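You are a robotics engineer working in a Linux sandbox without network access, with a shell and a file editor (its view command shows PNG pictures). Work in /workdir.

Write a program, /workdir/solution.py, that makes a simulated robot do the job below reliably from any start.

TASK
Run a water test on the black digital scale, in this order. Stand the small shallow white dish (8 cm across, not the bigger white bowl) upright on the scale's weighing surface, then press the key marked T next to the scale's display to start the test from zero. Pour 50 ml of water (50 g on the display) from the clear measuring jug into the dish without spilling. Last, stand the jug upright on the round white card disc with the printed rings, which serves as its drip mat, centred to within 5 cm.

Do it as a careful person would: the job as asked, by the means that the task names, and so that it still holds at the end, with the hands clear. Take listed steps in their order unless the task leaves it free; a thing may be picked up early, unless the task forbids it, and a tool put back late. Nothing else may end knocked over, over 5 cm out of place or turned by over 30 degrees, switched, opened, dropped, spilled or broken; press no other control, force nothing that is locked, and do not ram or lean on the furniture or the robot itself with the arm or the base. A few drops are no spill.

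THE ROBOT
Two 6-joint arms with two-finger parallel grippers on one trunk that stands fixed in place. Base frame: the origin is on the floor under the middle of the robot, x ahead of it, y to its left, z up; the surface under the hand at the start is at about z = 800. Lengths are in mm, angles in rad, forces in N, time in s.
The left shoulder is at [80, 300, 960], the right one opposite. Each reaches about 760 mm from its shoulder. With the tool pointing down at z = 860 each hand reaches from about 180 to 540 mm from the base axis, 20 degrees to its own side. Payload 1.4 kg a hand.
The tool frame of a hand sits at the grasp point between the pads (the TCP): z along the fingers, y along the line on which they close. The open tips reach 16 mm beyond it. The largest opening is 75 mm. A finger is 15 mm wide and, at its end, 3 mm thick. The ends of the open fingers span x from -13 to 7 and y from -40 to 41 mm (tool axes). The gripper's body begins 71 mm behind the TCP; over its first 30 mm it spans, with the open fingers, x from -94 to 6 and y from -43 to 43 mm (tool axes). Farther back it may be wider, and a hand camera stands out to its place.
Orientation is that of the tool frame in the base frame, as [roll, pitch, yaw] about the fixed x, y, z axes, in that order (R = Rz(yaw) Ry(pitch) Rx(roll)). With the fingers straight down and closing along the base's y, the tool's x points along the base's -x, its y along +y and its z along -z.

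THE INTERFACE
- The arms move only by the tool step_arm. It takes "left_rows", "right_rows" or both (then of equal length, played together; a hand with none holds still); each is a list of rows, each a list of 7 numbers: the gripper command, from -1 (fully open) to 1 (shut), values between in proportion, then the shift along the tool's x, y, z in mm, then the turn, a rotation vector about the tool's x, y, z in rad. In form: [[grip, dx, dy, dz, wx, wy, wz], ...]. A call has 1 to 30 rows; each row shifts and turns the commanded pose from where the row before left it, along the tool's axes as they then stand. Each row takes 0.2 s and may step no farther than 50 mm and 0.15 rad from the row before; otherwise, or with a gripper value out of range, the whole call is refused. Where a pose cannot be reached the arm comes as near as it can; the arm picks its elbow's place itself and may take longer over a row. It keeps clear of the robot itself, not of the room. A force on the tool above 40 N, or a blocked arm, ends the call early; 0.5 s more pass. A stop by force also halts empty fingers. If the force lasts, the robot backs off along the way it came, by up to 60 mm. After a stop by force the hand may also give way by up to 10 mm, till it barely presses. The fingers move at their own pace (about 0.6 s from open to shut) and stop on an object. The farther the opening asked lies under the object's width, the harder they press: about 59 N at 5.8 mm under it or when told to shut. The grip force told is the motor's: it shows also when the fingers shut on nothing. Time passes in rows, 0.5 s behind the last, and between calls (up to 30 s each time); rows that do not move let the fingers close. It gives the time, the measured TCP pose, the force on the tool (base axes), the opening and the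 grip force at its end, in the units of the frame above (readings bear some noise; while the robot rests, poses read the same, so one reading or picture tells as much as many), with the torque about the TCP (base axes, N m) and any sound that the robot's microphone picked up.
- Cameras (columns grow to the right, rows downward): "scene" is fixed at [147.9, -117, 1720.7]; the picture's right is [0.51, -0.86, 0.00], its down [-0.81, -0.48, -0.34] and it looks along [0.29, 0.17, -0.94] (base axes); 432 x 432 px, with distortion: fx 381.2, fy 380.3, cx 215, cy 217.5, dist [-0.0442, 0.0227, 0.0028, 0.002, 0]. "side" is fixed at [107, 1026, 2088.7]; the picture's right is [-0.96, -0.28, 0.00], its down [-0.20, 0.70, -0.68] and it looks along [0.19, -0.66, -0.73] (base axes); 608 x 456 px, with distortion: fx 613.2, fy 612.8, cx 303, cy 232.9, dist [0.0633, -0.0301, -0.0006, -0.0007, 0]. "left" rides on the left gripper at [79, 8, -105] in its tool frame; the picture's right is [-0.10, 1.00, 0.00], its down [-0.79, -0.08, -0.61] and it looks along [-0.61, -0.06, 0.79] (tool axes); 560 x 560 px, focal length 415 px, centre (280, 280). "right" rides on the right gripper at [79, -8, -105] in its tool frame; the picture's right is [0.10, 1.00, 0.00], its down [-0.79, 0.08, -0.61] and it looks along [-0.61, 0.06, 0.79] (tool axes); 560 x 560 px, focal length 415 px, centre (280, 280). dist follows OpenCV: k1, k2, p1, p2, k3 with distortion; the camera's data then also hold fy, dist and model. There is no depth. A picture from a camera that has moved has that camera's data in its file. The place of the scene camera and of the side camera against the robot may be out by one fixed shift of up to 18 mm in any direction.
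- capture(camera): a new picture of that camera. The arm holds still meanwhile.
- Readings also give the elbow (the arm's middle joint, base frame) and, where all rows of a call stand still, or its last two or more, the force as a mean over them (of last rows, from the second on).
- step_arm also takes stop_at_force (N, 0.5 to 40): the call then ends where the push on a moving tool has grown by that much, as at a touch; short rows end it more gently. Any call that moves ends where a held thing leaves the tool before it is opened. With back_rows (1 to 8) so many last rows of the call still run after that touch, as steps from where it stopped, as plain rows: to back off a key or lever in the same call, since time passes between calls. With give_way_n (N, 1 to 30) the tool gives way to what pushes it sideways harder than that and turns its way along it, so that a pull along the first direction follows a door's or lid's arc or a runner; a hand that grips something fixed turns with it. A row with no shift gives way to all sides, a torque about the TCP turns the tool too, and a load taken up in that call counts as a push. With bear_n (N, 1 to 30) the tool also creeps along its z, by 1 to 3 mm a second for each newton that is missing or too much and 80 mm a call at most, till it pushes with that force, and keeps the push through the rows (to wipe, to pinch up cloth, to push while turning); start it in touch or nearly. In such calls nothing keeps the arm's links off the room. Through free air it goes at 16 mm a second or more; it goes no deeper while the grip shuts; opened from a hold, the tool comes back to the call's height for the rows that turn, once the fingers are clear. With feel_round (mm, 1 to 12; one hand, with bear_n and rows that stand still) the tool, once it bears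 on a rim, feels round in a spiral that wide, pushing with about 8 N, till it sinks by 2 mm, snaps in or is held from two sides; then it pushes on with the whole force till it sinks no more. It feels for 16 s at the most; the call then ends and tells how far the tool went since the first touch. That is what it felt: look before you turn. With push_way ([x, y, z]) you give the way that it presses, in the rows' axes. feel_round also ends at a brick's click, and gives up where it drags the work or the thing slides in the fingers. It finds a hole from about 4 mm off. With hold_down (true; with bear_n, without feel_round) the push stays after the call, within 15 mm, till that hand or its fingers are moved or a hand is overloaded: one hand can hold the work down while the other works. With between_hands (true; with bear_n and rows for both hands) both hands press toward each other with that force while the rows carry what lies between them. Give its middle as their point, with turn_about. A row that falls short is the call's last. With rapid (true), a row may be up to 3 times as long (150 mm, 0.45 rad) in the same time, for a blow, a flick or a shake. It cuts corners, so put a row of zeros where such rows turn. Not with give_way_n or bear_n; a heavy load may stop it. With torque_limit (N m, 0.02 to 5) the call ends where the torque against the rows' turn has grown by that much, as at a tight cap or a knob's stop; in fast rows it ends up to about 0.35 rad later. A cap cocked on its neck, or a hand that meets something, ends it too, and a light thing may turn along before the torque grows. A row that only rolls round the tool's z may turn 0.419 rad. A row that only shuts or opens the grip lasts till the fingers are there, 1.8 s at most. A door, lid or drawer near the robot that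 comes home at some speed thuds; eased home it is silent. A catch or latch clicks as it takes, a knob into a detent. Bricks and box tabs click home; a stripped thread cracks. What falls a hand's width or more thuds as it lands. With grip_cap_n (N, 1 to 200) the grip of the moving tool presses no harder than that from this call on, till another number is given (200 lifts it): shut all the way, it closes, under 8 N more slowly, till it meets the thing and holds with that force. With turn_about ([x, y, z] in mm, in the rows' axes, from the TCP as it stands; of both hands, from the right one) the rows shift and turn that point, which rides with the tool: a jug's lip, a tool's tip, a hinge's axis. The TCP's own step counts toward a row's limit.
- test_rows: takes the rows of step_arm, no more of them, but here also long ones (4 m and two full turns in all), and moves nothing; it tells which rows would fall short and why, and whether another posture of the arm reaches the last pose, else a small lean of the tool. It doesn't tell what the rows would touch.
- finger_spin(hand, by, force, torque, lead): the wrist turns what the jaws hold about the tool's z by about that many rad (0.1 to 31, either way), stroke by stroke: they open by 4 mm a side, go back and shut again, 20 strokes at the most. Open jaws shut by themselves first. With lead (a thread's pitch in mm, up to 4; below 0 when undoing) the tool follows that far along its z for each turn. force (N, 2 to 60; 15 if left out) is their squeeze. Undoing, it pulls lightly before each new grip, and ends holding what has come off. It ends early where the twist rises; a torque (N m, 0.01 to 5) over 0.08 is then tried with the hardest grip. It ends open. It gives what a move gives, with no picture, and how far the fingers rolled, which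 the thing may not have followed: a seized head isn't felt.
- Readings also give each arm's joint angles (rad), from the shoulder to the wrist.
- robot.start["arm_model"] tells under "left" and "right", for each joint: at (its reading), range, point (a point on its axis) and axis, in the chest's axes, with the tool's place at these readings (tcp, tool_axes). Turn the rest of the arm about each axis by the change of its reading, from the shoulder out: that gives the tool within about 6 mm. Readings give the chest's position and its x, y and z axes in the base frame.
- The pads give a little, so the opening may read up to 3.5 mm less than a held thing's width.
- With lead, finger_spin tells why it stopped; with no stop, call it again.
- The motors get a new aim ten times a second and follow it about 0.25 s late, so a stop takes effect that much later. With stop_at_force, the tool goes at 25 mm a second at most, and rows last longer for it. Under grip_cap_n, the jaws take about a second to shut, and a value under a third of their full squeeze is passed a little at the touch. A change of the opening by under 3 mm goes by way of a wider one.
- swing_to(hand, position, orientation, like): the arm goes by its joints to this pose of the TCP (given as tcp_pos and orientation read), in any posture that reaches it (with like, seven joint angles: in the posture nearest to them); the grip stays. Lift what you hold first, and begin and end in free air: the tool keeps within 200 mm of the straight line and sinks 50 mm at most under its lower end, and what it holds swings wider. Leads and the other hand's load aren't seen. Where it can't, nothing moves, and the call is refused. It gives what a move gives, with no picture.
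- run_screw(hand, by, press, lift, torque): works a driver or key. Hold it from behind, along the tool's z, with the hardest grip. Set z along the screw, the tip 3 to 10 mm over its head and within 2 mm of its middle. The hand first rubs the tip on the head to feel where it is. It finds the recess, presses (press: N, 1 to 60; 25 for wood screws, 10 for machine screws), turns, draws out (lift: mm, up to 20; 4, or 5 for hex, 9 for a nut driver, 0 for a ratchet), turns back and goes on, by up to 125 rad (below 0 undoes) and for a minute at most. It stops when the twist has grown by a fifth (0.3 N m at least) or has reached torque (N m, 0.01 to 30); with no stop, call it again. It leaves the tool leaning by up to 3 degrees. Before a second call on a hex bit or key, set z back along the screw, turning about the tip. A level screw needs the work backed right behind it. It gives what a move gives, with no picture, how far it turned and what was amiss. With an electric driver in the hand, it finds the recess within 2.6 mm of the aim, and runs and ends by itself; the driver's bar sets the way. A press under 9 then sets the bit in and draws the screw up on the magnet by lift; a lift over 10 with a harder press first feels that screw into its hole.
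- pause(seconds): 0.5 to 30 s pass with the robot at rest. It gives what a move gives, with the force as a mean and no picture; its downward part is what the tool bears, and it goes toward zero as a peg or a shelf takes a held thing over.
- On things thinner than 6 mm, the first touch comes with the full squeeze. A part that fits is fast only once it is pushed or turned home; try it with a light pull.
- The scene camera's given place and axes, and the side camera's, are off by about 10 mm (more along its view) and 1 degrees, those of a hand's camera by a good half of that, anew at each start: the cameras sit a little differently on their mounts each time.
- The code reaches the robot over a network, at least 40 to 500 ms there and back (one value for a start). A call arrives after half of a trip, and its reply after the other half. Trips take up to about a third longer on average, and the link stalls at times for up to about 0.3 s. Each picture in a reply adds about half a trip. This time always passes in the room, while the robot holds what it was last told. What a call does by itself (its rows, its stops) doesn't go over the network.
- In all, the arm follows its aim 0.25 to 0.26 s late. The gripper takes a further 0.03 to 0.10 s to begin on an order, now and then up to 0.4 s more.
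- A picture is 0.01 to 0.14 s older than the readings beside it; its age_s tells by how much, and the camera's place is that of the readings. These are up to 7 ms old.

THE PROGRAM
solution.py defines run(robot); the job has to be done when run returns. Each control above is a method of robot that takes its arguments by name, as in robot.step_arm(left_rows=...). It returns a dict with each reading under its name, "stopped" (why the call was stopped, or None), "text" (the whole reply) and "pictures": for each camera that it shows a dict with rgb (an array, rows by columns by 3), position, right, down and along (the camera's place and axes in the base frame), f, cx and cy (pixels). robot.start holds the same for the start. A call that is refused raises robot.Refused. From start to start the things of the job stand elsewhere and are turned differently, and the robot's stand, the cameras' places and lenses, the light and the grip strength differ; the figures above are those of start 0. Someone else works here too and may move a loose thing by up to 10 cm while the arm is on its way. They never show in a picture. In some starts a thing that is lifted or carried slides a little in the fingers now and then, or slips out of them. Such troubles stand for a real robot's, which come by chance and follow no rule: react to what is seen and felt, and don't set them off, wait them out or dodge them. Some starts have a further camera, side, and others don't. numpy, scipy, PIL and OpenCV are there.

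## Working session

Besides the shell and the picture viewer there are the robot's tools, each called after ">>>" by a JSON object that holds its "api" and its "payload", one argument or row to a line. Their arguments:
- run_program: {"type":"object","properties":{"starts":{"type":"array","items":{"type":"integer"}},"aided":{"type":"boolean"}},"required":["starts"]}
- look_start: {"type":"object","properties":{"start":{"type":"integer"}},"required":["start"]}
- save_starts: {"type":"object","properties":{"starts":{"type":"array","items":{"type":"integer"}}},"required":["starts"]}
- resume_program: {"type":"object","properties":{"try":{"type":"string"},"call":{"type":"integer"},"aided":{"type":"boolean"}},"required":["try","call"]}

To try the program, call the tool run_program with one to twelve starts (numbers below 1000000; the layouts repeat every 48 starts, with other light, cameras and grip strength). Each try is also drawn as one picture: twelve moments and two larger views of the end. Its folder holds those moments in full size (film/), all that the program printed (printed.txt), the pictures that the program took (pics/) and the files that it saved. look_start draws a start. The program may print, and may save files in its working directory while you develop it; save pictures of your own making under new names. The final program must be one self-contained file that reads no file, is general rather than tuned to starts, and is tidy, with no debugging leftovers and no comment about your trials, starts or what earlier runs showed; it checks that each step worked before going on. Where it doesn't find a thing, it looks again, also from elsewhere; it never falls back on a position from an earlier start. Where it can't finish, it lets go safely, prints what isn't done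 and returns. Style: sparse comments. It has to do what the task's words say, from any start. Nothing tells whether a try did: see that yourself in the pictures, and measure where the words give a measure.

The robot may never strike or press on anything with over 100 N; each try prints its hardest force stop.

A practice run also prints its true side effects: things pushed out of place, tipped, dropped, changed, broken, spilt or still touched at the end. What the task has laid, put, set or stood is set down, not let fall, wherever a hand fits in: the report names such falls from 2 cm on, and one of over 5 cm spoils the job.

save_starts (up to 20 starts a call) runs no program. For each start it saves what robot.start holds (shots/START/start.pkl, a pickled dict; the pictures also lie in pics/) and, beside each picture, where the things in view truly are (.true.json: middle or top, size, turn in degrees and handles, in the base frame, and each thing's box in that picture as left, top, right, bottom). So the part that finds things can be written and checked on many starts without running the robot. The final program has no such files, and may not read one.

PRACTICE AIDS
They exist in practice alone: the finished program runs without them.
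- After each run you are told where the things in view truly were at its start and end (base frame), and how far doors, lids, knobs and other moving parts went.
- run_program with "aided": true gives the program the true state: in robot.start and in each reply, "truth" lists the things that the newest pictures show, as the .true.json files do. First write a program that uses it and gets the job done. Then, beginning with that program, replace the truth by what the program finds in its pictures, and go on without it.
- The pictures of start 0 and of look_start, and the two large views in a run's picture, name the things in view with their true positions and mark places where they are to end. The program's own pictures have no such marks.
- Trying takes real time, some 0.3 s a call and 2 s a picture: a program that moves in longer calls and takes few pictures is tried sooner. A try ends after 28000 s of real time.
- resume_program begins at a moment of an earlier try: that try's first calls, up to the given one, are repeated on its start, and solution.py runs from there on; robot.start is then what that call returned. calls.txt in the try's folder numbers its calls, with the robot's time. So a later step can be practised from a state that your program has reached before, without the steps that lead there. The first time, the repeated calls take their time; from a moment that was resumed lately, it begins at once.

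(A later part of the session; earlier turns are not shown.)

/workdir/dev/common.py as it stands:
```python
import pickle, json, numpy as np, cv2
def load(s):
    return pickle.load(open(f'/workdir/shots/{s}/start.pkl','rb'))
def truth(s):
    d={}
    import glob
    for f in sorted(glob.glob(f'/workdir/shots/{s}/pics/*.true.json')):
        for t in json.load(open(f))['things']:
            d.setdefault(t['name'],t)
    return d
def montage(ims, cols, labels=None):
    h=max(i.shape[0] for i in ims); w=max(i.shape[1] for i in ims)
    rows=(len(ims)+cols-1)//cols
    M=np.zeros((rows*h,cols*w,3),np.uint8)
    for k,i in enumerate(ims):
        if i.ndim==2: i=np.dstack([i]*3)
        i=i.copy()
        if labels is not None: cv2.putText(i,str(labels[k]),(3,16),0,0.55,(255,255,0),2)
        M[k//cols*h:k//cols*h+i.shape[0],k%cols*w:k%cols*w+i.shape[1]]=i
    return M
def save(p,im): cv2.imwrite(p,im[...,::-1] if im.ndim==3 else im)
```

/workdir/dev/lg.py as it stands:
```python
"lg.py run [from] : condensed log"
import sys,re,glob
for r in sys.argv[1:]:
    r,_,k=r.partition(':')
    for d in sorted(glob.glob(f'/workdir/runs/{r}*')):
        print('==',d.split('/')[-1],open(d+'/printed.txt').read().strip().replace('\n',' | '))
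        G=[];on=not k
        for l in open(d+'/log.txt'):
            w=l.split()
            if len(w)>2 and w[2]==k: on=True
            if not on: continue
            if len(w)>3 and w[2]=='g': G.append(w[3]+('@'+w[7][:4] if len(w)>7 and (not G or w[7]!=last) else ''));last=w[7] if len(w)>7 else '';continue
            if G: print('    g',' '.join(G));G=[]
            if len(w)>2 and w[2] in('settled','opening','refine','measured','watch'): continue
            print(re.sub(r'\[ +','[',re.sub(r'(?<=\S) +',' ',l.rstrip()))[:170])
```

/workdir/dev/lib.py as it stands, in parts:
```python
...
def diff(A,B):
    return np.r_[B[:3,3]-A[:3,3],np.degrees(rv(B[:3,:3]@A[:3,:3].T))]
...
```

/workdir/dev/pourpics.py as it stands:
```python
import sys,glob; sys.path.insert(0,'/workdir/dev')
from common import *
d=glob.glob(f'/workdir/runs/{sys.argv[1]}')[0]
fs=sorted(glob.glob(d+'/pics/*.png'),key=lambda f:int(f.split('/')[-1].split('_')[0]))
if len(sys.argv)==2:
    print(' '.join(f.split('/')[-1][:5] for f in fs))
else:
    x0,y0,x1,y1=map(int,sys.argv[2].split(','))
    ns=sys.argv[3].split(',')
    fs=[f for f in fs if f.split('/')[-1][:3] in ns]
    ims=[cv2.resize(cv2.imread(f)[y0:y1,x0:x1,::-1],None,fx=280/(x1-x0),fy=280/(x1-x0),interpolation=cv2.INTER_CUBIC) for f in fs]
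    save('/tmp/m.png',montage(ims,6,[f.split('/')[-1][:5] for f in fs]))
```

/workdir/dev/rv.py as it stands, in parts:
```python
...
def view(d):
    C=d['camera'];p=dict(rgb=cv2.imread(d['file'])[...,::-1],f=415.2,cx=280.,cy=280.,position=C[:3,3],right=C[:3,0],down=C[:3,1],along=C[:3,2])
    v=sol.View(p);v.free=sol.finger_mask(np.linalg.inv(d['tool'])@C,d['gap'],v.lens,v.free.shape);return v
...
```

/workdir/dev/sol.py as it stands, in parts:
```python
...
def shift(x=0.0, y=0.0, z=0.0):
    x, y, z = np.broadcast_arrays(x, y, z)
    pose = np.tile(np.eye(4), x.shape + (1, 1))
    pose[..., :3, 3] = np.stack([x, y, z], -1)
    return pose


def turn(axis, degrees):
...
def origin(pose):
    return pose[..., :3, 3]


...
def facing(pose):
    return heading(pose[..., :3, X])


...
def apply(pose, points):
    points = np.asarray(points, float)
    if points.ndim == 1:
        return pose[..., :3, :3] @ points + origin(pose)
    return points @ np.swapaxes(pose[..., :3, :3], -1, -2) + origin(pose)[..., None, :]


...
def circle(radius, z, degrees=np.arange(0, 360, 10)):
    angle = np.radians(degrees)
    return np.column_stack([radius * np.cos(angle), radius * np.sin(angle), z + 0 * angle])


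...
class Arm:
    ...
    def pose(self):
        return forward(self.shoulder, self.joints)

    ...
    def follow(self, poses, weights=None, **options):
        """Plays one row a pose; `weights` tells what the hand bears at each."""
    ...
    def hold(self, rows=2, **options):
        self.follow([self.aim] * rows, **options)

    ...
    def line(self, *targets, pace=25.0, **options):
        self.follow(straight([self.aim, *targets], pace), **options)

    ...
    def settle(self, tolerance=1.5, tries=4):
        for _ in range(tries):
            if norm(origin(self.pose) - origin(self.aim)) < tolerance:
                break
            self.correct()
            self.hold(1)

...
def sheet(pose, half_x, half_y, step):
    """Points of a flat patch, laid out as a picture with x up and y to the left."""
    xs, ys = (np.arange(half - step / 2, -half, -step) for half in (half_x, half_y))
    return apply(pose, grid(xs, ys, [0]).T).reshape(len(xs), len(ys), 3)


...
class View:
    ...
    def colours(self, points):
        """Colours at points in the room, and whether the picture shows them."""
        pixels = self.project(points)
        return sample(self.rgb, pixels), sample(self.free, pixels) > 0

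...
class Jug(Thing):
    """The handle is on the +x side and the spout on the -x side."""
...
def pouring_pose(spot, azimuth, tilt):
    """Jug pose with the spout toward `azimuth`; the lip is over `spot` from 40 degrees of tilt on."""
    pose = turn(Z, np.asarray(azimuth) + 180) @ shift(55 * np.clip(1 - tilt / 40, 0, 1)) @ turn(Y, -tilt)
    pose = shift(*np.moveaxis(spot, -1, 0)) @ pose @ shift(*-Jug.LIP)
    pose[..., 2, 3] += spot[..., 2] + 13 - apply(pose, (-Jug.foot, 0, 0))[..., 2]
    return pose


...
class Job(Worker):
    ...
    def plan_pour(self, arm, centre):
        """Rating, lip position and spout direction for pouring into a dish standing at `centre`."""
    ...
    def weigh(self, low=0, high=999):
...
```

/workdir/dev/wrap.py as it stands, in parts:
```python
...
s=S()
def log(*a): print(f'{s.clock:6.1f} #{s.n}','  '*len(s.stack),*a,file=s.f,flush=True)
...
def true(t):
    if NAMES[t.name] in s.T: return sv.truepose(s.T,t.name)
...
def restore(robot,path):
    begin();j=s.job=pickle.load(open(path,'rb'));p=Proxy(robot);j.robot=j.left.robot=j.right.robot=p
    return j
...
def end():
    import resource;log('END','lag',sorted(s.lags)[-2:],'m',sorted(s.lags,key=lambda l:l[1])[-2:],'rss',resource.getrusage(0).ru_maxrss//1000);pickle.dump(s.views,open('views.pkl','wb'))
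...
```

View /tmp/m.png

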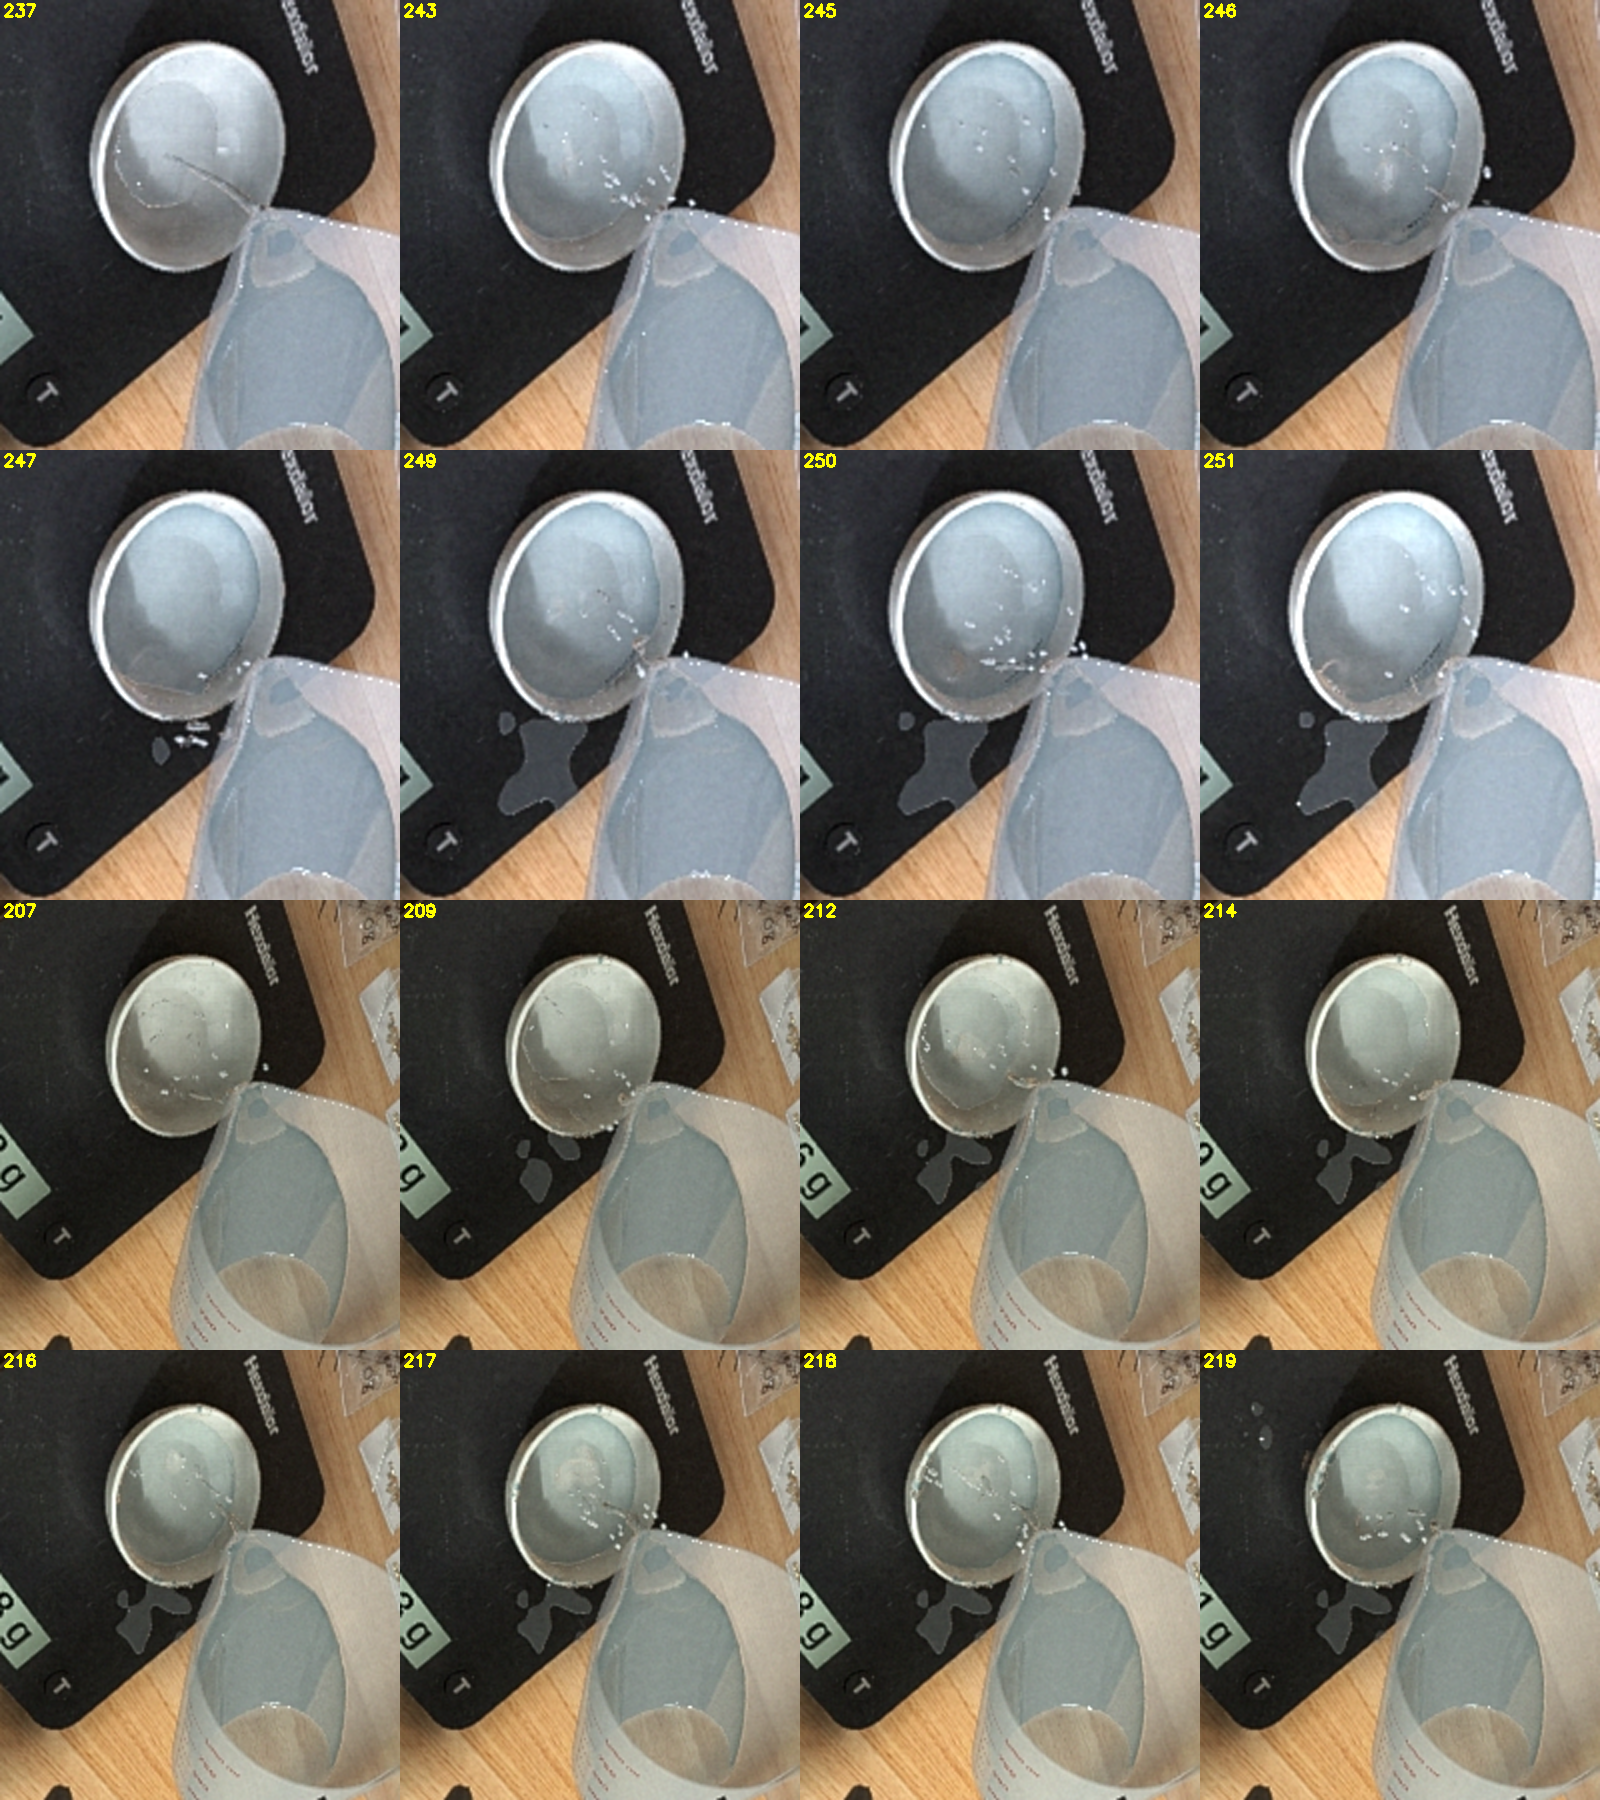

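View /tmp/m2.png

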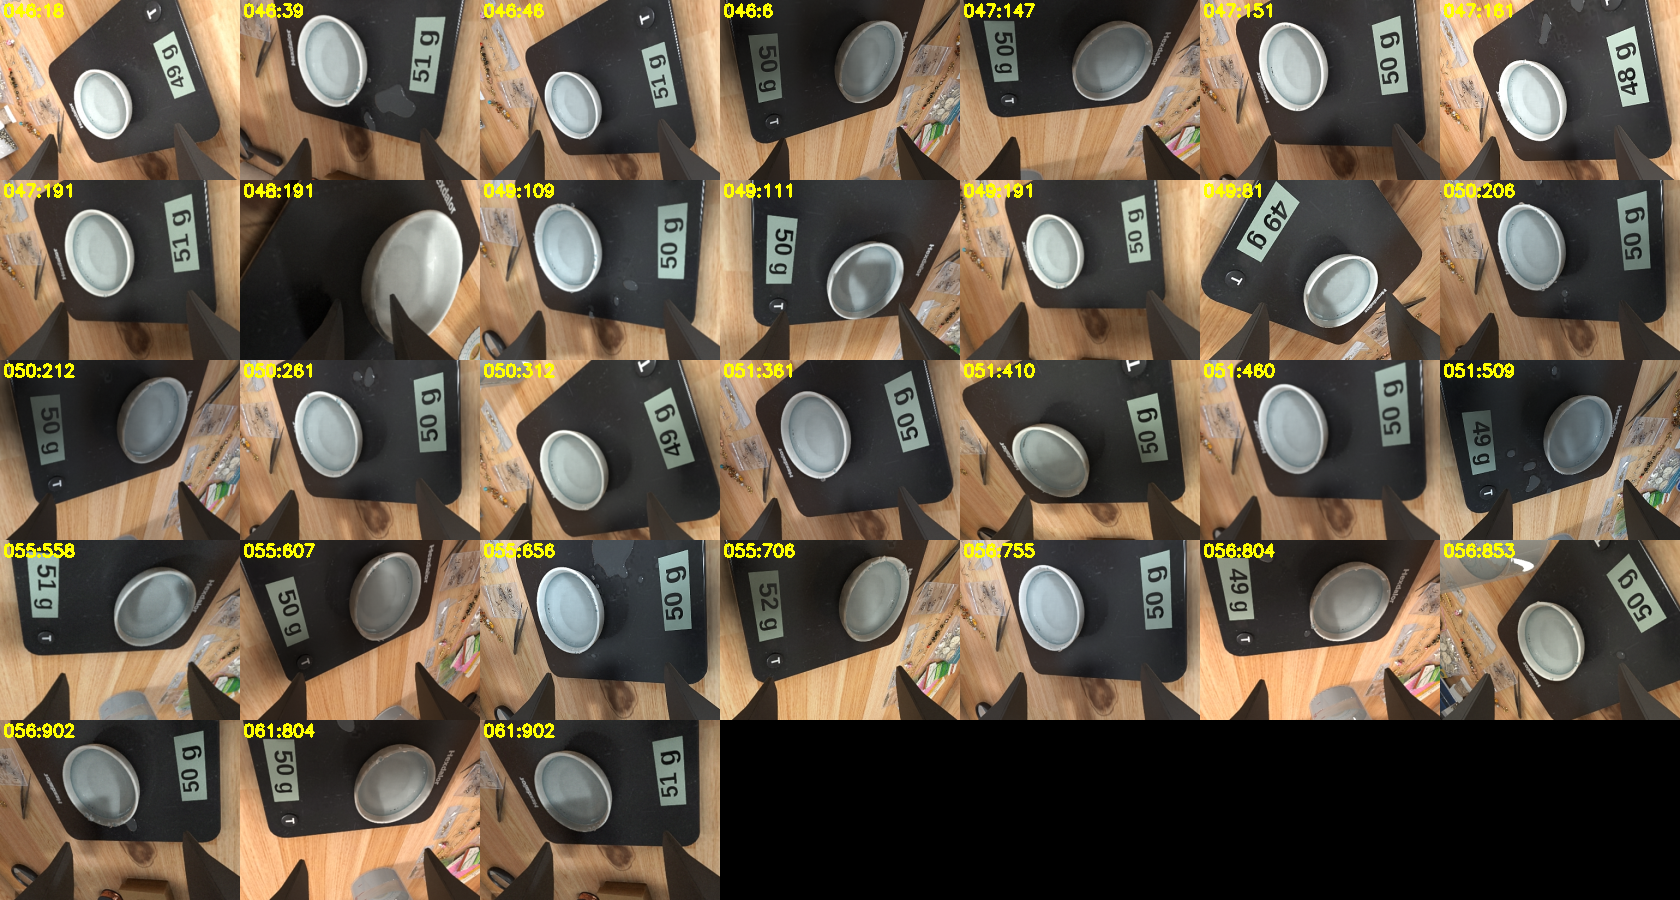

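```bash
cd /workdir; python3 dev/pourpics.py 055_start656 | tr ' ' '\n' | tail -75 | tr '\n' ' '; echo; python3 dev/lg.py 046_start39:pour | grep -E "^\s+g |dose|fit" | cut -c1-700;  python3 dev/lg.py 051_start509:pour | grep -E "^\s+g |dose|fit" | cut -c1-700; ls dev
```

```text
000_s 000_l 000_r 000_s 009_l 013_l 017_l 020_l 024_l 028_l 032_l 037_r 041_r 044_r 048_r 052_r 056_r 060_r 062_s 067_l 070_l 072_l 074_l 077_l 089_l 096_l 100_l 110_l 111_l 112_l 113_l 118_r 122_r 127_l 128_l 130_l 132_l 134_l 136_l 143_l 145_l 147_l 148_l 152_l 154_l 156_l 158_l 160_l 162_l 165_l 167_l 169_l 171_l 173_l 175_l 176_l 177_l 179_l 180_l 181_l 183_l 184_l 185_l 186_l 187_l 188_l 191_l 192_l 193_l 203_r 206_r 211_l 212_l 213_l 214_l 
 273.9 #146 fit jug 0.34 err [-0.9 1.1 -2.7] tilt 33/35 yaw 1
 277.2 #149 fit jug 0.46 err [-0.1 1.6 -2.7] tilt 40/41 yaw 1
    g 0@39.6
 277.2 #150 dose
    g 0@41.0 0@42.3 0@43.3 0@44.3 0@45.7 0@46.7 0@47.0 0@48.4 0@49.5 0@50.3 0@51.6 2@52.5 4 6 7 13@53.5 15 17 18 25@53.9 27 30 31 32 37@54.4 39 41 42 44 45 46 47 51@48.4 51 51
    g 51 51 51
 314.9 #163 fit jug 0.46 err [-1.5 0.8 -0.8] tilt 35/35 yaw -1
 318.4 #166 fit jug 0.44 err [-2.5 1.2 -1.3] tilt 38/39 yaw -0
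    g 0@38.3
 318.4 #167 dose
    g 0@41.4 0@42.4 0@44.0 0@44.6 0@45.7 0@46.9 0@47.6 0@48.2 0@49.7 0@50.3 0@51.6 0@52.7 10@53.8 13 15 22@53.9 24 26 34@55.2 38 42 49@50.2 49 49
    g 49 49 49
R.npy
__pycache__
anchor.py
bg.pkl
blk.py
bm.py
brief.py
build.sh
cal1.py
cal2.py
cal3.py
cal4.py
cal5.py
cal6.py
cal7.py
cal8.py
cal9.py
cals.pkl
common.py
det1.py
drops.json
ed.py
exp.py
exp2.py
exp3.py
exp4.py
exp5.py
exp6.py
exp7.py
final.py
fit1.py
geo.py
glyphs.pkl
good_023.py
good_038.py
good_039.py
good_046.py
good_049.py
good_055.py
good_062.py
kin0.py
lagt.py
lay.py
lcd.py
lcd0.py
lg.py
lib.py
links.pkl
m.png
m0.png
m1.png
m2.png
m3.png
mem.py
mock.py
mont.py
o0
o1
ov.py
parts
parts_038
parts_039
parts_045
plt.py
plumb.py
pm.py
pourpics.py
reach.py
reach2.py
rv.py
sfm.py
shape.py
simdose.py
sol.py
stub.py
surv.py
sv.py
sv2.py
t.py
t2.py
t3.py
tips.pkl
tips.py
truecams.pkl
wrap.py
z_run_old.py
zoom.py
```

```bash
cd /workdir; python3 dev/pourpics.py 055_start656 100,0,420,320 169,171,173,175,176,177,179,180,181,183,184,185,186,187,188,191,193,211; sed -n '150,176p' runs/055_start656/calls.txt | tr '\n' ';'; cat dev/simdose.py
```

```text
150 292.4 s step_arm;151 292.9 s capture;152 293.7 s capture;153 294.4 s capture;154 295.1 s capture;155 295.8 s capture;156 296.6 s capture;157 297.2 s capture;158 298.0 s capture;159 298.7 s capture;160 300.6 s step_arm;161 303.2 s step_arm;162 303.7 s capture;163 304.4 s capture;164 305.1 s capture;165 307.4 s step_arm;166 311.6 s step_arm;167 317.8 s step_arm;168 320.8 s step_arm;169 324.5 s step_arm;170 328.2 s step_arm;171 329.6 s step_arm;172 330.1 s capture;173 336.4 s step_arm;174 337.8 s step_arm;175 338.3 s capture;176 342.9 s step_arm;"toy check of the dosing logic"
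import sol,numpy as np
def trial(seed):
    r=np.random.default_rng(seed);trip=r.uniform(.04,.5)+.03;onset=r.uniform(51,55);k=r.uniform(.8,1.2);gpd=r.uniform(17,23)
    class S: t=0;tilt=38;g=0;cmd=[(-1,38)];hist=[0.];slow=0;peak=0
    def adv(dt):
        end=S.t+dt
        while S.t<end:
            S.t+=.02;c=[x for t,x in S.cmd if t<=S.t-.25][-1]
            if abs(c-S.tilt)>.4: S.tilt=c+np.sign(c-S.tilt)*r.uniform(-.1,.3)
            h=gpd*(S.tilt-onset)-S.g;q=max(k*(h/10)**1.5,.8) if h>0 else 0;S.g+=q*.02;S.hist.append(S.g);S.slow+=.02*(0<q<1.8);S.peak=max(S.peak,q)
    def half(): adv(trip/2*(1+r.exponential(.2))+(r.random()<.03)*r.uniform(0,.3))
    class A:
        reply={'clock':0}
    def tip(*t):
        half()
        for x in t: S.cmd.append((S.t+.1,x));adv(.2)
        adv(.5);A.reply={'clock':S.t};half()
    class J(sol.Job):
        def __init__(j): j.right=A;j.grams,j.dry_tilt,j.cycles=0,40,[]
        def weigh(j,*a):
            half();g=round(S.hist[max(len(S.hist)-1-int((.3+r.uniform(.01,.14))/.02),0)]+r.normal(0,.25));half();half();adv(.05);return max(g,0)
    j=J();n=0
    for _ in range(3):
        if j.grams<48: j.dose(tip);adv(2);j.grams=j.weigh();n+=1
    return trip,j.grams,n,S.slow,S.peak
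R=np.array([trial(s) for s in range(400)])
for lo,hi in((0,.2),(.2,.35),(.35,.6)):
    a=R[(R[:,0]>lo)&(R[:,0]<=hi)];print(lo,np.percentile(a[:,1],[0,5,25,50,75,95,100]),'topups',(a[:,2]>1).mean().round(2),'trickle',np.percentile(a[:,3],[50,95]).round(1),'peak',np.percentile(a[:,4],[50,95]).round(1))
```

View /tmp/m.png

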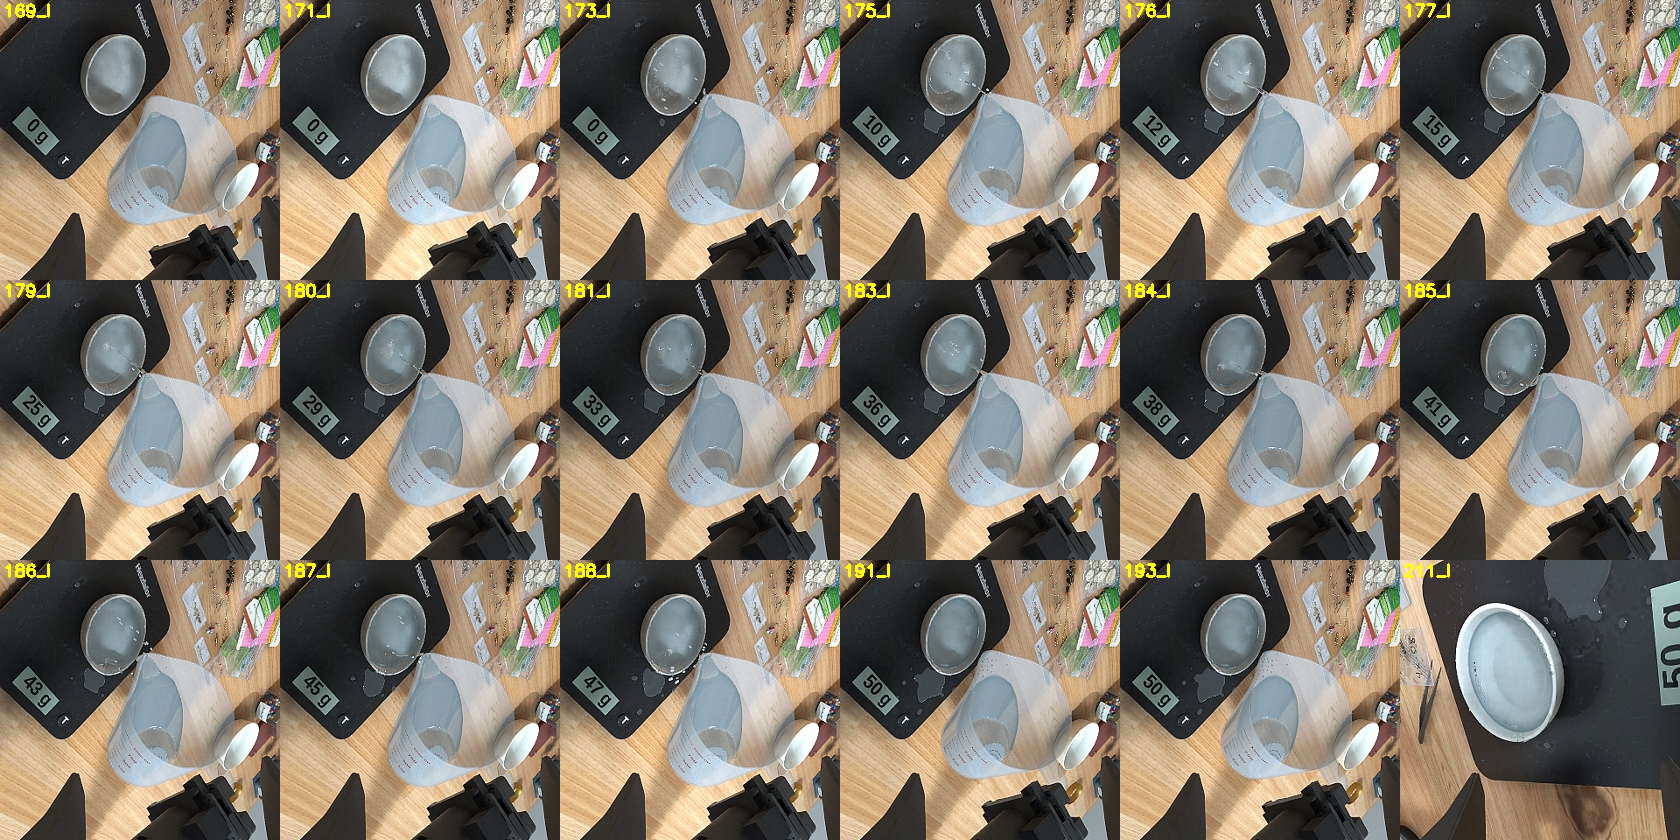

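```bash
cd /workdir/dev; sed -n 1,75p parts/c_view.py; cat > exp8.py <<'E'
import glob,pickle,numpy as np,rv,sol,time,cv2
from sol import *
from common import save,montage
np.set_printoptions(precision=1,suppress=True,linewidth=200)
ims=[];L=[]
for run in sorted(glob.glob('/workdir/runs/04[6-9]_*')+glob.glob('/workdir/runs/05[01]_*')+glob.glob('/workdir/runs/061_*')):
    name=run.split('/')[-1]
    try: V=rv.load(name)
    except Exception as x: continue
    ns=sorted(V)
    dose=[n for n in ns if 'dose' in V[n]['stack']]
    if not dose: continue
    d=V[dose[-3]]; J=rv.true(d,'jug'); lip=apply(J,Jug.LIP); dish=np.array(d['T']['dip dish']['centre'],float)
    az=facing(J)+180
    after=[n for n in ns if n>dose[-1]][0]
    F=shift(*dish[:2],818)@turn(Z,az)
    l=apply(inv(F),lip)
    pts=sheet(F,120,120,1.0)
    a=np.uint8(np.clip(rv.view(V[ns[-1]]).colours(pts)[0]*1.0,0,255)**0.7*255**0.3).copy()
    cv2.circle(a,(int(120-l[1]),int(120-l[0])),3,(255,0,0),-1); cv2.circle(a,(120,120),42,(0,255,0),1)
    ims.append(a);L.append(name[9:]+' '+('R' if d['hand']=='left' else 'L'))
    print(name,l,'az %.0f'%az)
save('/tmp/m.png',montage(ims,6,L))
E
python3 exp8.py
```

```text
# ---------------------------------------------------------------- pictures

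FINGERTIPS = np.array([[4.0, 40.0, TIP], [4.0, -40.0, TIP]])


def sample(image, pixels):
    """Image values at pixel places of any shape; 0 outside."""
    flat = pixels.reshape(-1, 2).astype(np.float32)
    padded = np.resize(flat, (-(-len(flat) // 512), 512, 2))
    values = cv2.remap(image, padded, None, cv2.INTER_LINEAR)
    return values.reshape(-1, *image.shape[2:])[:len(flat)].reshape(*pixels.shape[:-1], *image.shape[2:])


def sheet(pose, half_x, half_y, step):
    """Points of a flat patch, laid out as a picture with x up and y to the left."""
    xs, ys = (np.arange(half - step / 2, -half, -step) for half in (half_x, half_y))
    return apply(pose, grid(xs, ys, [0]).T).reshape(len(xs), len(ys), 3)


def finger_mask(mount, gap, project, shape):
    """1 where the hand's own fingers do not hide the picture."""
    mask = np.ones(shape, np.uint8)
    for part in hand_parts(gap):
        pixels = project(apply(inv(mount), part))
        cv2.fillConvexPoly(mask, cv2.convexHull(pixels.astype(np.int32)), 0)
    return cv2.erode(mask, np.ones((25, 25), np.uint8), borderValue=1)


class View:
    """A picture with the place of its camera."""

    def __init__(self, picture, arm=None):
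        self.rgb, self.arm = np.asarray(picture["rgb"], np.float32), arm
        self.focal = np.array([picture["f"], picture.get("fy", picture["f"])])
        self.centre = np.array([picture["cx"], picture["cy"]])
        self.distortion = picture.get("dist")
        self.given = camera_pose(*(picture[name] for name in ("position", "right", "down", "along")))
        self.free = np.ones(self.rgb.shape[:2], np.uint8)
        if arm:
            self.joints = arm.joints - arm.offset
            self.free = finger_mask(arm.mount, arm.gap, self.lens, self.free.shape)
        self.slopes = {}

    @property
    def camera(self):
        if not self.arm:
            return self.given
        return forward(self.arm.shoulder, self.joints + self.arm.offset) @ self.arm.mount

    def lens(self, local):
        flat = local[..., :2] / np.maximum(local[..., 2:], 1.0)
        if self.distortion is not None:
            k1, k2, p1, p2, k3 = self.distortion
            x, y = flat[..., :1], flat[..., 1:]
            r = np.minimum(x * x + y * y, 1.0)
            flat = flat * (1 + r * (k1 + r * (k2 + r * k3))) + np.concatenate(
                [2 * p1 * x * y + p2 * (r + 2 * x * x), 2 * p2 * x * y + p1 * (r + 2 * y * y)], -1)
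        return np.clip(flat * self.focal + self.centre, -5000, 5000)

    def project(self, points):
        return self.lens(apply(inv(self.camera), points))

    def colours(self, points):
        """Colours at points in the room, and whether the picture shows them."""
        pixels = self.project(points)
        return sample(self.rgb, pixels), sample(self.free, pixels) > 0

    def slope(self, mix, blur):
        """Gradient of a mix of the log colours, squashed so that any clear edge is near 1."""
        if (mix, blur) not in self.slopes:
            image = np.log(cv2.GaussianBlur(self.rgb, (0, 0), blur) + 12) @ np.float32(mix)
            slope = np.dstack(np.gradient(image)[::-1]) * np.float32(2.5 * blur)
            self.slopes[mix, blur] = slope / (norm(slope, axis=-1, keepdims=True) + np.float32(0.08))
        return self.slopes[mix, blur]
046_start18 [ 7.2  6.4 87.6] az 61
046_start39 [ 3.8 -6.1 83.6] az 309
046_start46 [ 6.7  2.8 83.6] az 63
046_start6 [ 7.6  0.6 82.6] az 64
047_start147 [ 5.5 -1.6 80.7] az 71
047_start151 [ 7.   0.6 85.6] az 61
047_start161 [ 6.6  1.  85.6] az 62
047_start191 [ 7.9 -0.7 85.6] az 60
049_start109 [ 7.5 -2.1 85.6] az 305
049_start111 [ 3.6 -2.2 82.6] az 74
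049_start191 [ 4.4  4.1 78.7] az 63
049_start81 [ 5.9  4.6 80.7] az 75
050_start206 [ 5.4  2.8 87.6] az 64
050_start212 [ 6.4  0.6 83.6] az 68
050_start261 [ 3.9  0.1 80.7] az 64
050_start312 [ 4.   2.5 81.6] az 66
051_start361 [ 4.4  1.3 77.6] az 70
051_start410 [ 8.9  1.4 85.6] az 66
051_start460 [ 3.6  3.  80.6] az 67
051_start509 [ 3.1 -0.6 82.7] az 68
061_start804 [ 7.6  1.7 84.6] az 72
061_start902 [ 7.4  4.4 80.6] az 73
```

View /tmp/m.png

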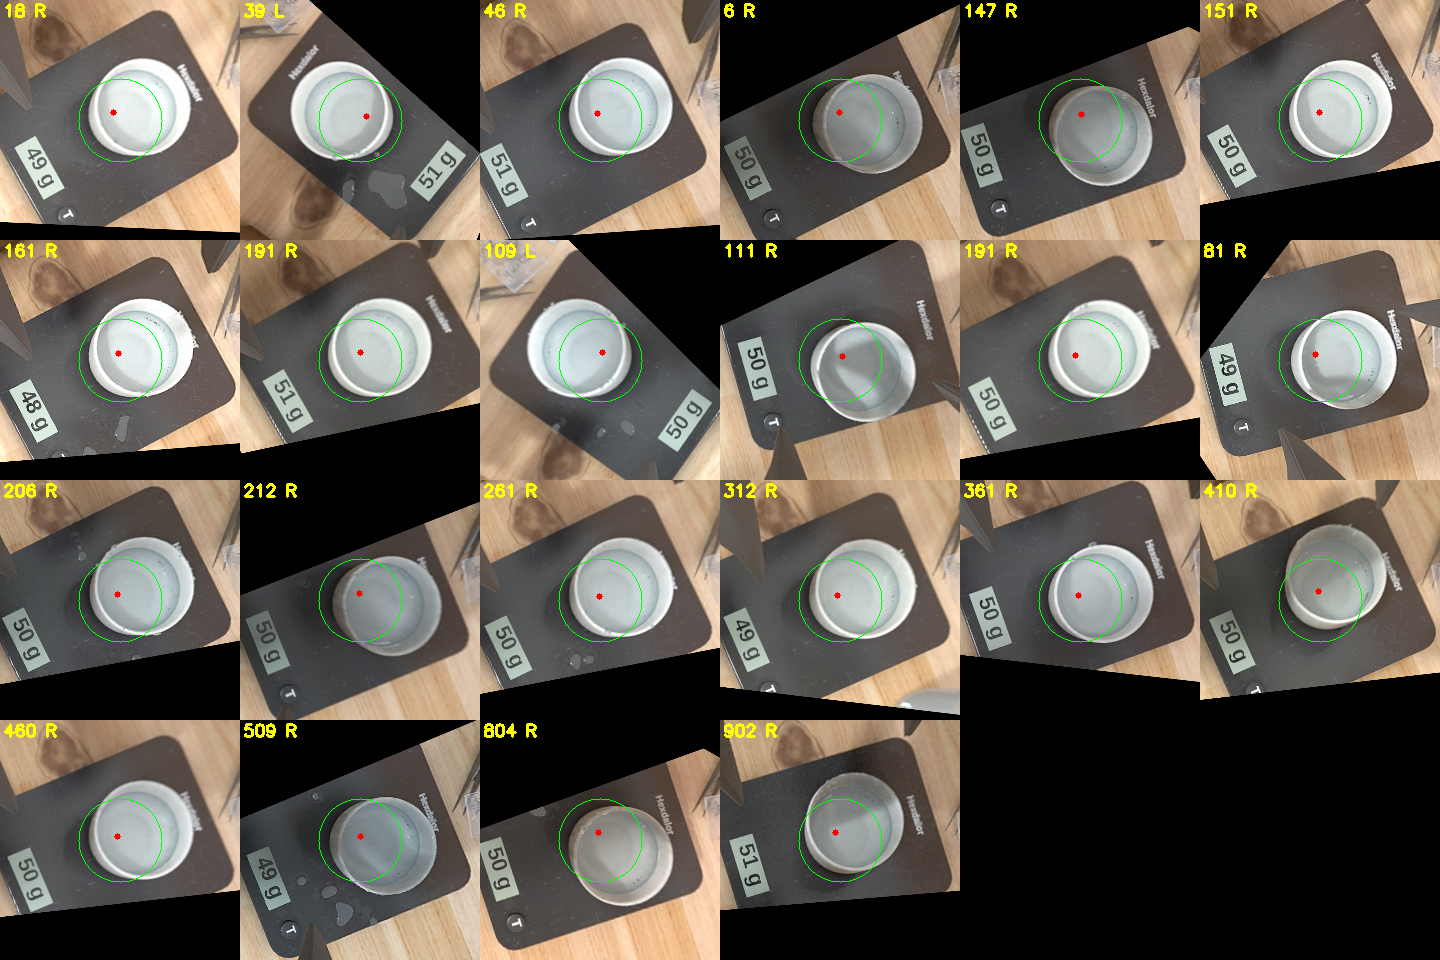

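```bash
cd /workdir/dev; cat > exp9.py <<'E'
import glob,numpy as np,re,rv
from sol import *
np.set_printoptions(precision=1,suppress=True,linewidth=220)
wet={'046_start39':3,'047_start161':1,'049_start109':1,'050_start261':1,'051_start509':2,'055_start656':4,'062_start4121':3,'062_start4123':3,'050_start206':0.5}
rows=[]
for run in sorted(sum([glob.glob('/workdir/runs/'+p) for p in('04[679]_*','05[0156]_*','06*')],[])):
    name=run.split('/')[-1]
    C=[l.split() for l in open(run+'/calls.txt')]
    t=np.array([float(c[1]) for c in C]);cap=np.array([c[3]=='capture' for c in C])
    per=np.mean(np.diff(t)[cap[1:]&cap[:-1]])
    extra=''
    try:
        V=rv.load(name);ns=sorted(V);dose=[n for n in ns if 'dose' in V[n]['stack']]
        d=V[dose[-3]]
        hand='right' if d['hand']=='left' else 'left'
        if hand=='right':
            J=d['right']@inv(d['rgrip']); extra='roll est %.1f'%np.degrees(np.arcsin(J[2,1]))
        extra+=' tilt %d'%d['T']['measuring jug']['tilt']
    except Exception as x: pass
    rows.append((per,name,wet.get(name,0),extra))
for r in sorted(rows): print('%.2f %-16s %s %s'%r)
E
python3 exp9.py
```

```text
0.11 047_start151     0 roll est 0.1 tilt 55
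0.12 046_start46      0 roll est -0.3 tilt 55
0.13 056_start902     0 
0.14 061_start902     0 roll est -0.1 tilt 55
0.14 046_start6       0 roll est 0.0 tilt 55
0.14 050_start212     0 roll est 0.3 tilt 55
0.16 050_start312     0 roll est 0.3 tilt 55
0.19 049_start109     1  tilt 55
0.19 055_start607     0 
0.21 050_start261     1 roll est 0.1 tilt 56
0.22 056_start804     0 
0.23 051_start460     0 roll est -0.4 tilt 55
0.23 047_start147     0 roll est -0.0 tilt 56
0.24 061_start804     0 roll est 0.1 tilt 55
0.26 046_start18      0 roll est -0.1 tilt 55
0.26 056_start755     0 
0.28 047_start191     0 roll est 0.6 tilt 55
0.30 049_start191     0 roll est 0.1 tilt 56
0.32 055_start558     0 
0.37 055_start706     0 
0.37 051_start410     0 roll est 0.3 tilt 55
0.39 046_start39      3  tilt 55
0.49 056_start853     0 
0.50 062_start4125    0 
0.53 049_start111     0 roll est -0.0 tilt 55
0.57 051_start361     0 roll est 0.1 tilt 55
0.57 062_start4122    0 
0.58 051_start509     2 roll est 0.0 tilt 56
0.59 062_start4121    3 
0.64 049_start81      0 roll est -0.2 tilt 56
0.64 047_start161     1 roll est 0.4 tilt 55
0.66 050_start206     0.5 roll est 0.4 tilt 55
0.74 055_start656     4 
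0.77 062_start4123    3 
```

```bash
cd /workdir; ls runs/051_start509/*.pkl runs/061_start902/*.pkl; cat dev/exp.py | head -40; grep -n "dose" runs/051_start509/log.txt | head -3; sed -n '163,170p' runs/051_start509/calls.txt
```

```text
runs/051_start509/cal.pkl
runs/051_start509/snap106.pkl
runs/051_start509/snap167.pkl
runs/051_start509/snap210.pkl
runs/051_start509/snap49.pkl
runs/051_start509/snap62.pkl
runs/051_start509/snap90.pkl
runs/051_start509/views.pkl
runs/061_start902/cal.pkl
runs/061_start902/snap106.pkl
runs/061_start902/snap163.pkl
runs/061_start902/snap272.pkl
runs/061_start902/snap49.pkl
runs/061_start902/snap59.pkl
runs/061_start902/snap91.pkl
runs/061_start902/views.pkl
import sol,numpy as np,time
from sol import *
import wrap as W
def make(snap,beyond,dz,top,rate,hold):
    def run(robot):
        j=W.restore(robot,snap);arm=j.right
        _,spot,az=j.plan_pour(origin(j.dish.pose))
        spot=origin(j.dish.pose)+apply(turn(Z,az),(beyond,0,dz))
        def tip(*t): arm.follow([pouring_pose(spot,az,x)@arm.grip for x in t])
        arm.line(pouring_pose(spot+[0,0,-dz],az,40)@arm.grip,pouring_pose(spot,az,46)@arm.grip,pace=4);arm.settle(1,3);j.weigh()
        W.log('lip',apply(arm.pose@inv(arm.grip),Jug.LIP),'dish',origin(j.dish.pose),az)
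        tip(*np.arange(46,top+.01,rate));t0=time.process_time()
        for k in range(hold):
            if j.weigh()>=46: break
        W.log('cpu',time.process_time()-t0,k)
        tip(top-3,top-6);j.weigh();j.weigh();j.weigh();arm.hold(8);j.weigh()
        tip(*range(46,19,-3));j.weigh()
        W.end()
    return run
97: 318.4 #167    dose 
163 315.3 s capture
164 317.3 s step_arm
165 318.4 s step_arm
166 318.7 s capture
167 319.4 s capture
168 321.1 s step_arm
169 322.1 s step_arm
170 322.4 s capture
```

```bash
cd /workdir; cat > dev/expw.py <<'E'
import sol,numpy as np,time
from sol import *
import wrap as W
def make(snap,mode,dz=0,beyond=9,t0=52.5,t1=56.5,rate=.15):
    def run(robot):
        j=W.restore(robot,snap);arm=j.pourer;j.poor_eyes=[]
        _,spot,az=j.plan_pour(arm,origin(j.dish.pose))
        spot=origin(j.dish.pose)+apply(turn(Z,az),(beyond,0,dz))
        def tip(*t): arm.follow([pouring_pose(spot,az,x)@arm.grip for x in t])
        arm.line(pouring_pose(spot+[0,0,-dz],az,42)@arm.grip,pouring_pose(spot,az,49)@arm.grip,pace=4);arm.settle(1,3);j.weigh()
        W.log('lip',apply(arm.pose@inv(arm.grip),Jug.LIP),'dish',origin(j.dish.pose),az)
        tip(*np.linspace(49,t0,10));t=t0
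        while t<t1:
            if mode=='rows':
                ts=t+np.arange(1,26)*rate*.2;tip(*ts);t=ts[-1];j.weigh()
            else:
                c=arm.reply['clock'];t+=.5;tip(t)
                while W.s.clock<c+.5/rate-.3: j.weigh()
        tip(t-3,t-6);arm.hold(5);j.weigh()
        tip(*range(46,30,-3));j.weigh()
        W.end()
    return run
E
cat > solution.py <<'E'
import sys; sys.path.insert(0,'/workdir/dev')
import expw
run=expw.make('/workdir/runs/051_start509/snap167.pkl','rows')
E
```

```text
(no output)
```

>>> {"api": "resume_program", "payload": {
  "try": "051_start509",
  "call": 167,
  "aided": true
}}

```text
start 509: the program ran to its end; ended at 370 s after 20 calls; force stops 0; side effects: jug is still touched; picture: runs/063_start509/film.png
truly, at the start (base frame, mm): dip dish middle [433.0, 126.0, 815.0], turned 14.0 degrees; kitchen scale pan top [658.0, 40.0, 818.0], turned -90.0 degrees; kitchen scale tare button middle [554.0, -15.0, 819.0], slid to -0.0 (shut 0.0, open 2.0); measuring jug middle [391.0, -309.0, 872.0], turned -112.0 degrees; braiding disc middle [664.0, -215.0, 801.0], turned 123.0 degrees; spray bottle middle [405.0, 525.0, 935.0], turned -180.0 degrees; gift box lid middle [645.0, 255.0, 824.0], turned -86.0 degrees; gift box middle [645.0, 255.0, 815.0], turned -86.0 degrees; sponge middle [515.0, 525.0, 816.0]; spray bottle trigger middle [442.0, 525.0, 1025.0], turned to -0.0 degrees (shut 0.0, open 20.0); silver bangle middle [645.0, 430.0, 804.0], turned -90.0 degrees; steel bench block middle [645.0, -570.0, 810.0], turned -85.0 degrees; bead bowl middle [795.0, -410.0, 826.0], turned -90.0 degrees; resin pendant middle [713.0, 373.0, 803.0], turned -30.0 degrees; eye pin bag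 middle [818.0, -208.0, 801.0], turned -90.0 degrees; crimp bead packet middle [795.0, -146.0, 802.0], turned -90.0 degrees
truly, at the end (base frame, mm): dip dish middle [651.0, 42.0, 833.0], turned 17.0 degrees; kitchen scale pan top [658.0, 40.0, 818.0], turned -90.0 degrees; kitchen scale tare button middle [554.0, -15.0, 819.0], slid to -0.0 (shut 0.0, open 2.0); measuring jug middle [611.0, -70.0, 929.0], turned -113.0 degrees; braiding disc middle [664.0, -215.0, 801.0], turned 123.0 degrees; kitchen scale middle [640.0, 40.0, 809.0], turned -90.0 degrees; crimp bead packet middle [795.0, -146.0, 802.0], turned -90.0 degrees; crimp tube packet middle [803.0, -68.0, 804.0], turned -90.0 degrees; drop earring middle [820.0, -120.0, 806.0], turned -90.0 degrees; gift box lid middle [645.0, 255.0, 824.0], turned -86.0 degrees; eye pin bag middle [818.0, -208.0, 801.0], turned -90.0 degrees; toggle bar middle [831.0, -151.0, 802.0], turned -90.0 degrees; gift box middle [645.0, 255.0, 815.0], turned -86.0 degrees; dark bracelet last link middle [845.0, -167.0, 802.0], turned to -0.0 degrees (shut 0.0, open 100.0); crystal bead earring middle [848.0, -101.0, 802.0], turned -90.0 degrees; head pin bag middle [831.0, 5.0, 803.0], turned -90.0 degrees
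truly, parts that move: kitchen scale tare button slides from 0 (shut) to 2 (open) mm: -0 at the start, -0 to 2 on the way, -0 at the end; spray bottle trigger turns from 0 (shut) to 20 (open) degrees: -0 at the start, -0 to -0 on the way, -0 at the end; tweezer leg turns from 0 (shut) to 8 (open) degrees: -0 at the start, -0 to -0 on the way, -0 at the end; head pin bag zip turns from 0 (shut) to 80 (open) degrees: -0 at the start, -0 to -0 on the way, -0 at the end; amber bracelet first link turns from 0 (shut) to 100 (open) degrees: -0 at the start, -0 to -0 on the way, -0 at the end; dark bracelet last link turns from 0 (shut) to 100 (open) degrees: -0 at the start, -0 to -0 on the way, -0 at the end; green bag zip turns from 0 (shut) to 80 (open) degrees: -0 at the start, -0 to -0 on the way, -0 at the end
```

```bash
cd /workdir; cat > dev/wet.py <<'E'
import sys,glob; sys.path.insert(0,'/workdir/dev')
from common import *
ims=[];L=[]
for run in sys.argv[2:]:
    d=glob.glob(f'/workdir/runs/{run}*')[0]
    print(run,[ (l.split()[0],l.split()[3]) for l in open(d+'/log.txt') if ' g ' in l][::max(1,len(open(d+'/log.txt').readlines())//25)], [l.strip() for l in open(d+'/log.txt') if 'lip' in l or 'STOP' in l])
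    fs=sorted((f for f in glob.glob(d+'/pics/*_left.png')),key=lambda f:int(f.split('/')[-1].split('_')[0]))[1:]
    k=int(sys.argv[1])
    for i in np.linspace(0,len(fs)-1,k+1)[1:].round().astype(int):
        ims.append(cv2.resize(cv2.imread(fs[i])[0:320,80:400,::-1],(270,270),interpolation=cv2.INTER_AREA));L.append(run+':'+fs[i].split('/')[-1][:3])
save('/tmp/m.png',montage(ims,6,L))
E
python3 dev/wet.py 6 063
```

```text
063 [('321.5', '0'), ('331.0', '26'), ('337.4', '40'), ('343.8', '52'), ('350.3', '66'), ('356.7', '74'), ('363.1', '86'), ('366.8', '88'), ('369.4', '88')] ['321.5 #2  lip [651.2  49.7 908.2] dish [647.7  43.1 818. ] 68.58809177467728']
```

View /tmp/m.png

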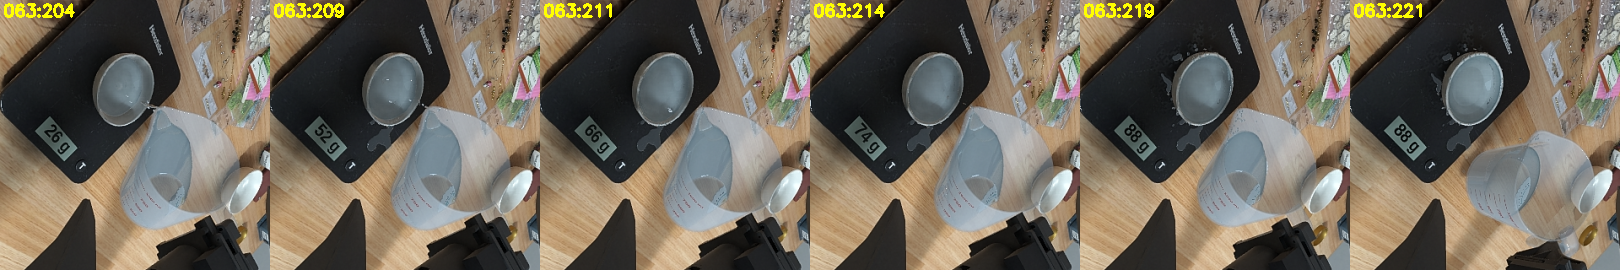

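```bash
cd /workdir; cat >> dev/expw.py <<'E'
def onpan(snap,off,tilts):
    def run(robot):
        j=W.restore(robot,snap);arm=j.pourer;j.poor_eyes=[]
        _,spot,az=j.plan_pour(arm,origin(j.dish.pose))
        spot=origin(j.dish.pose)+off
        def tip(*t): arm.follow([pouring_pose(spot,az,x)@arm.grip for x in t])
        arm.line(pouring_pose(spot,az,42)@arm.grip,pouring_pose(spot,az,49)@arm.grip,pace=4);arm.settle(1,3);j.weigh()
        for t in tilts:
            tip(*np.linspace(49,t,5),t,t,t,t,t,t,t-2,49,49,49,49);g=j.weigh()
            if g>=3: break
        tip(*range(46,30,-3));j.weigh()
        W.end()
    return run
E
cat > solution.py <<'E'
import sys; sys.path.insert(0,'/workdir/dev')
import expw
run=expw.onpan('/workdir/runs/051_start509/snap167.pkl',(-42,-50,0),(51.7,52.0,52.3,52.5))
E
```

```text
(no output)
```

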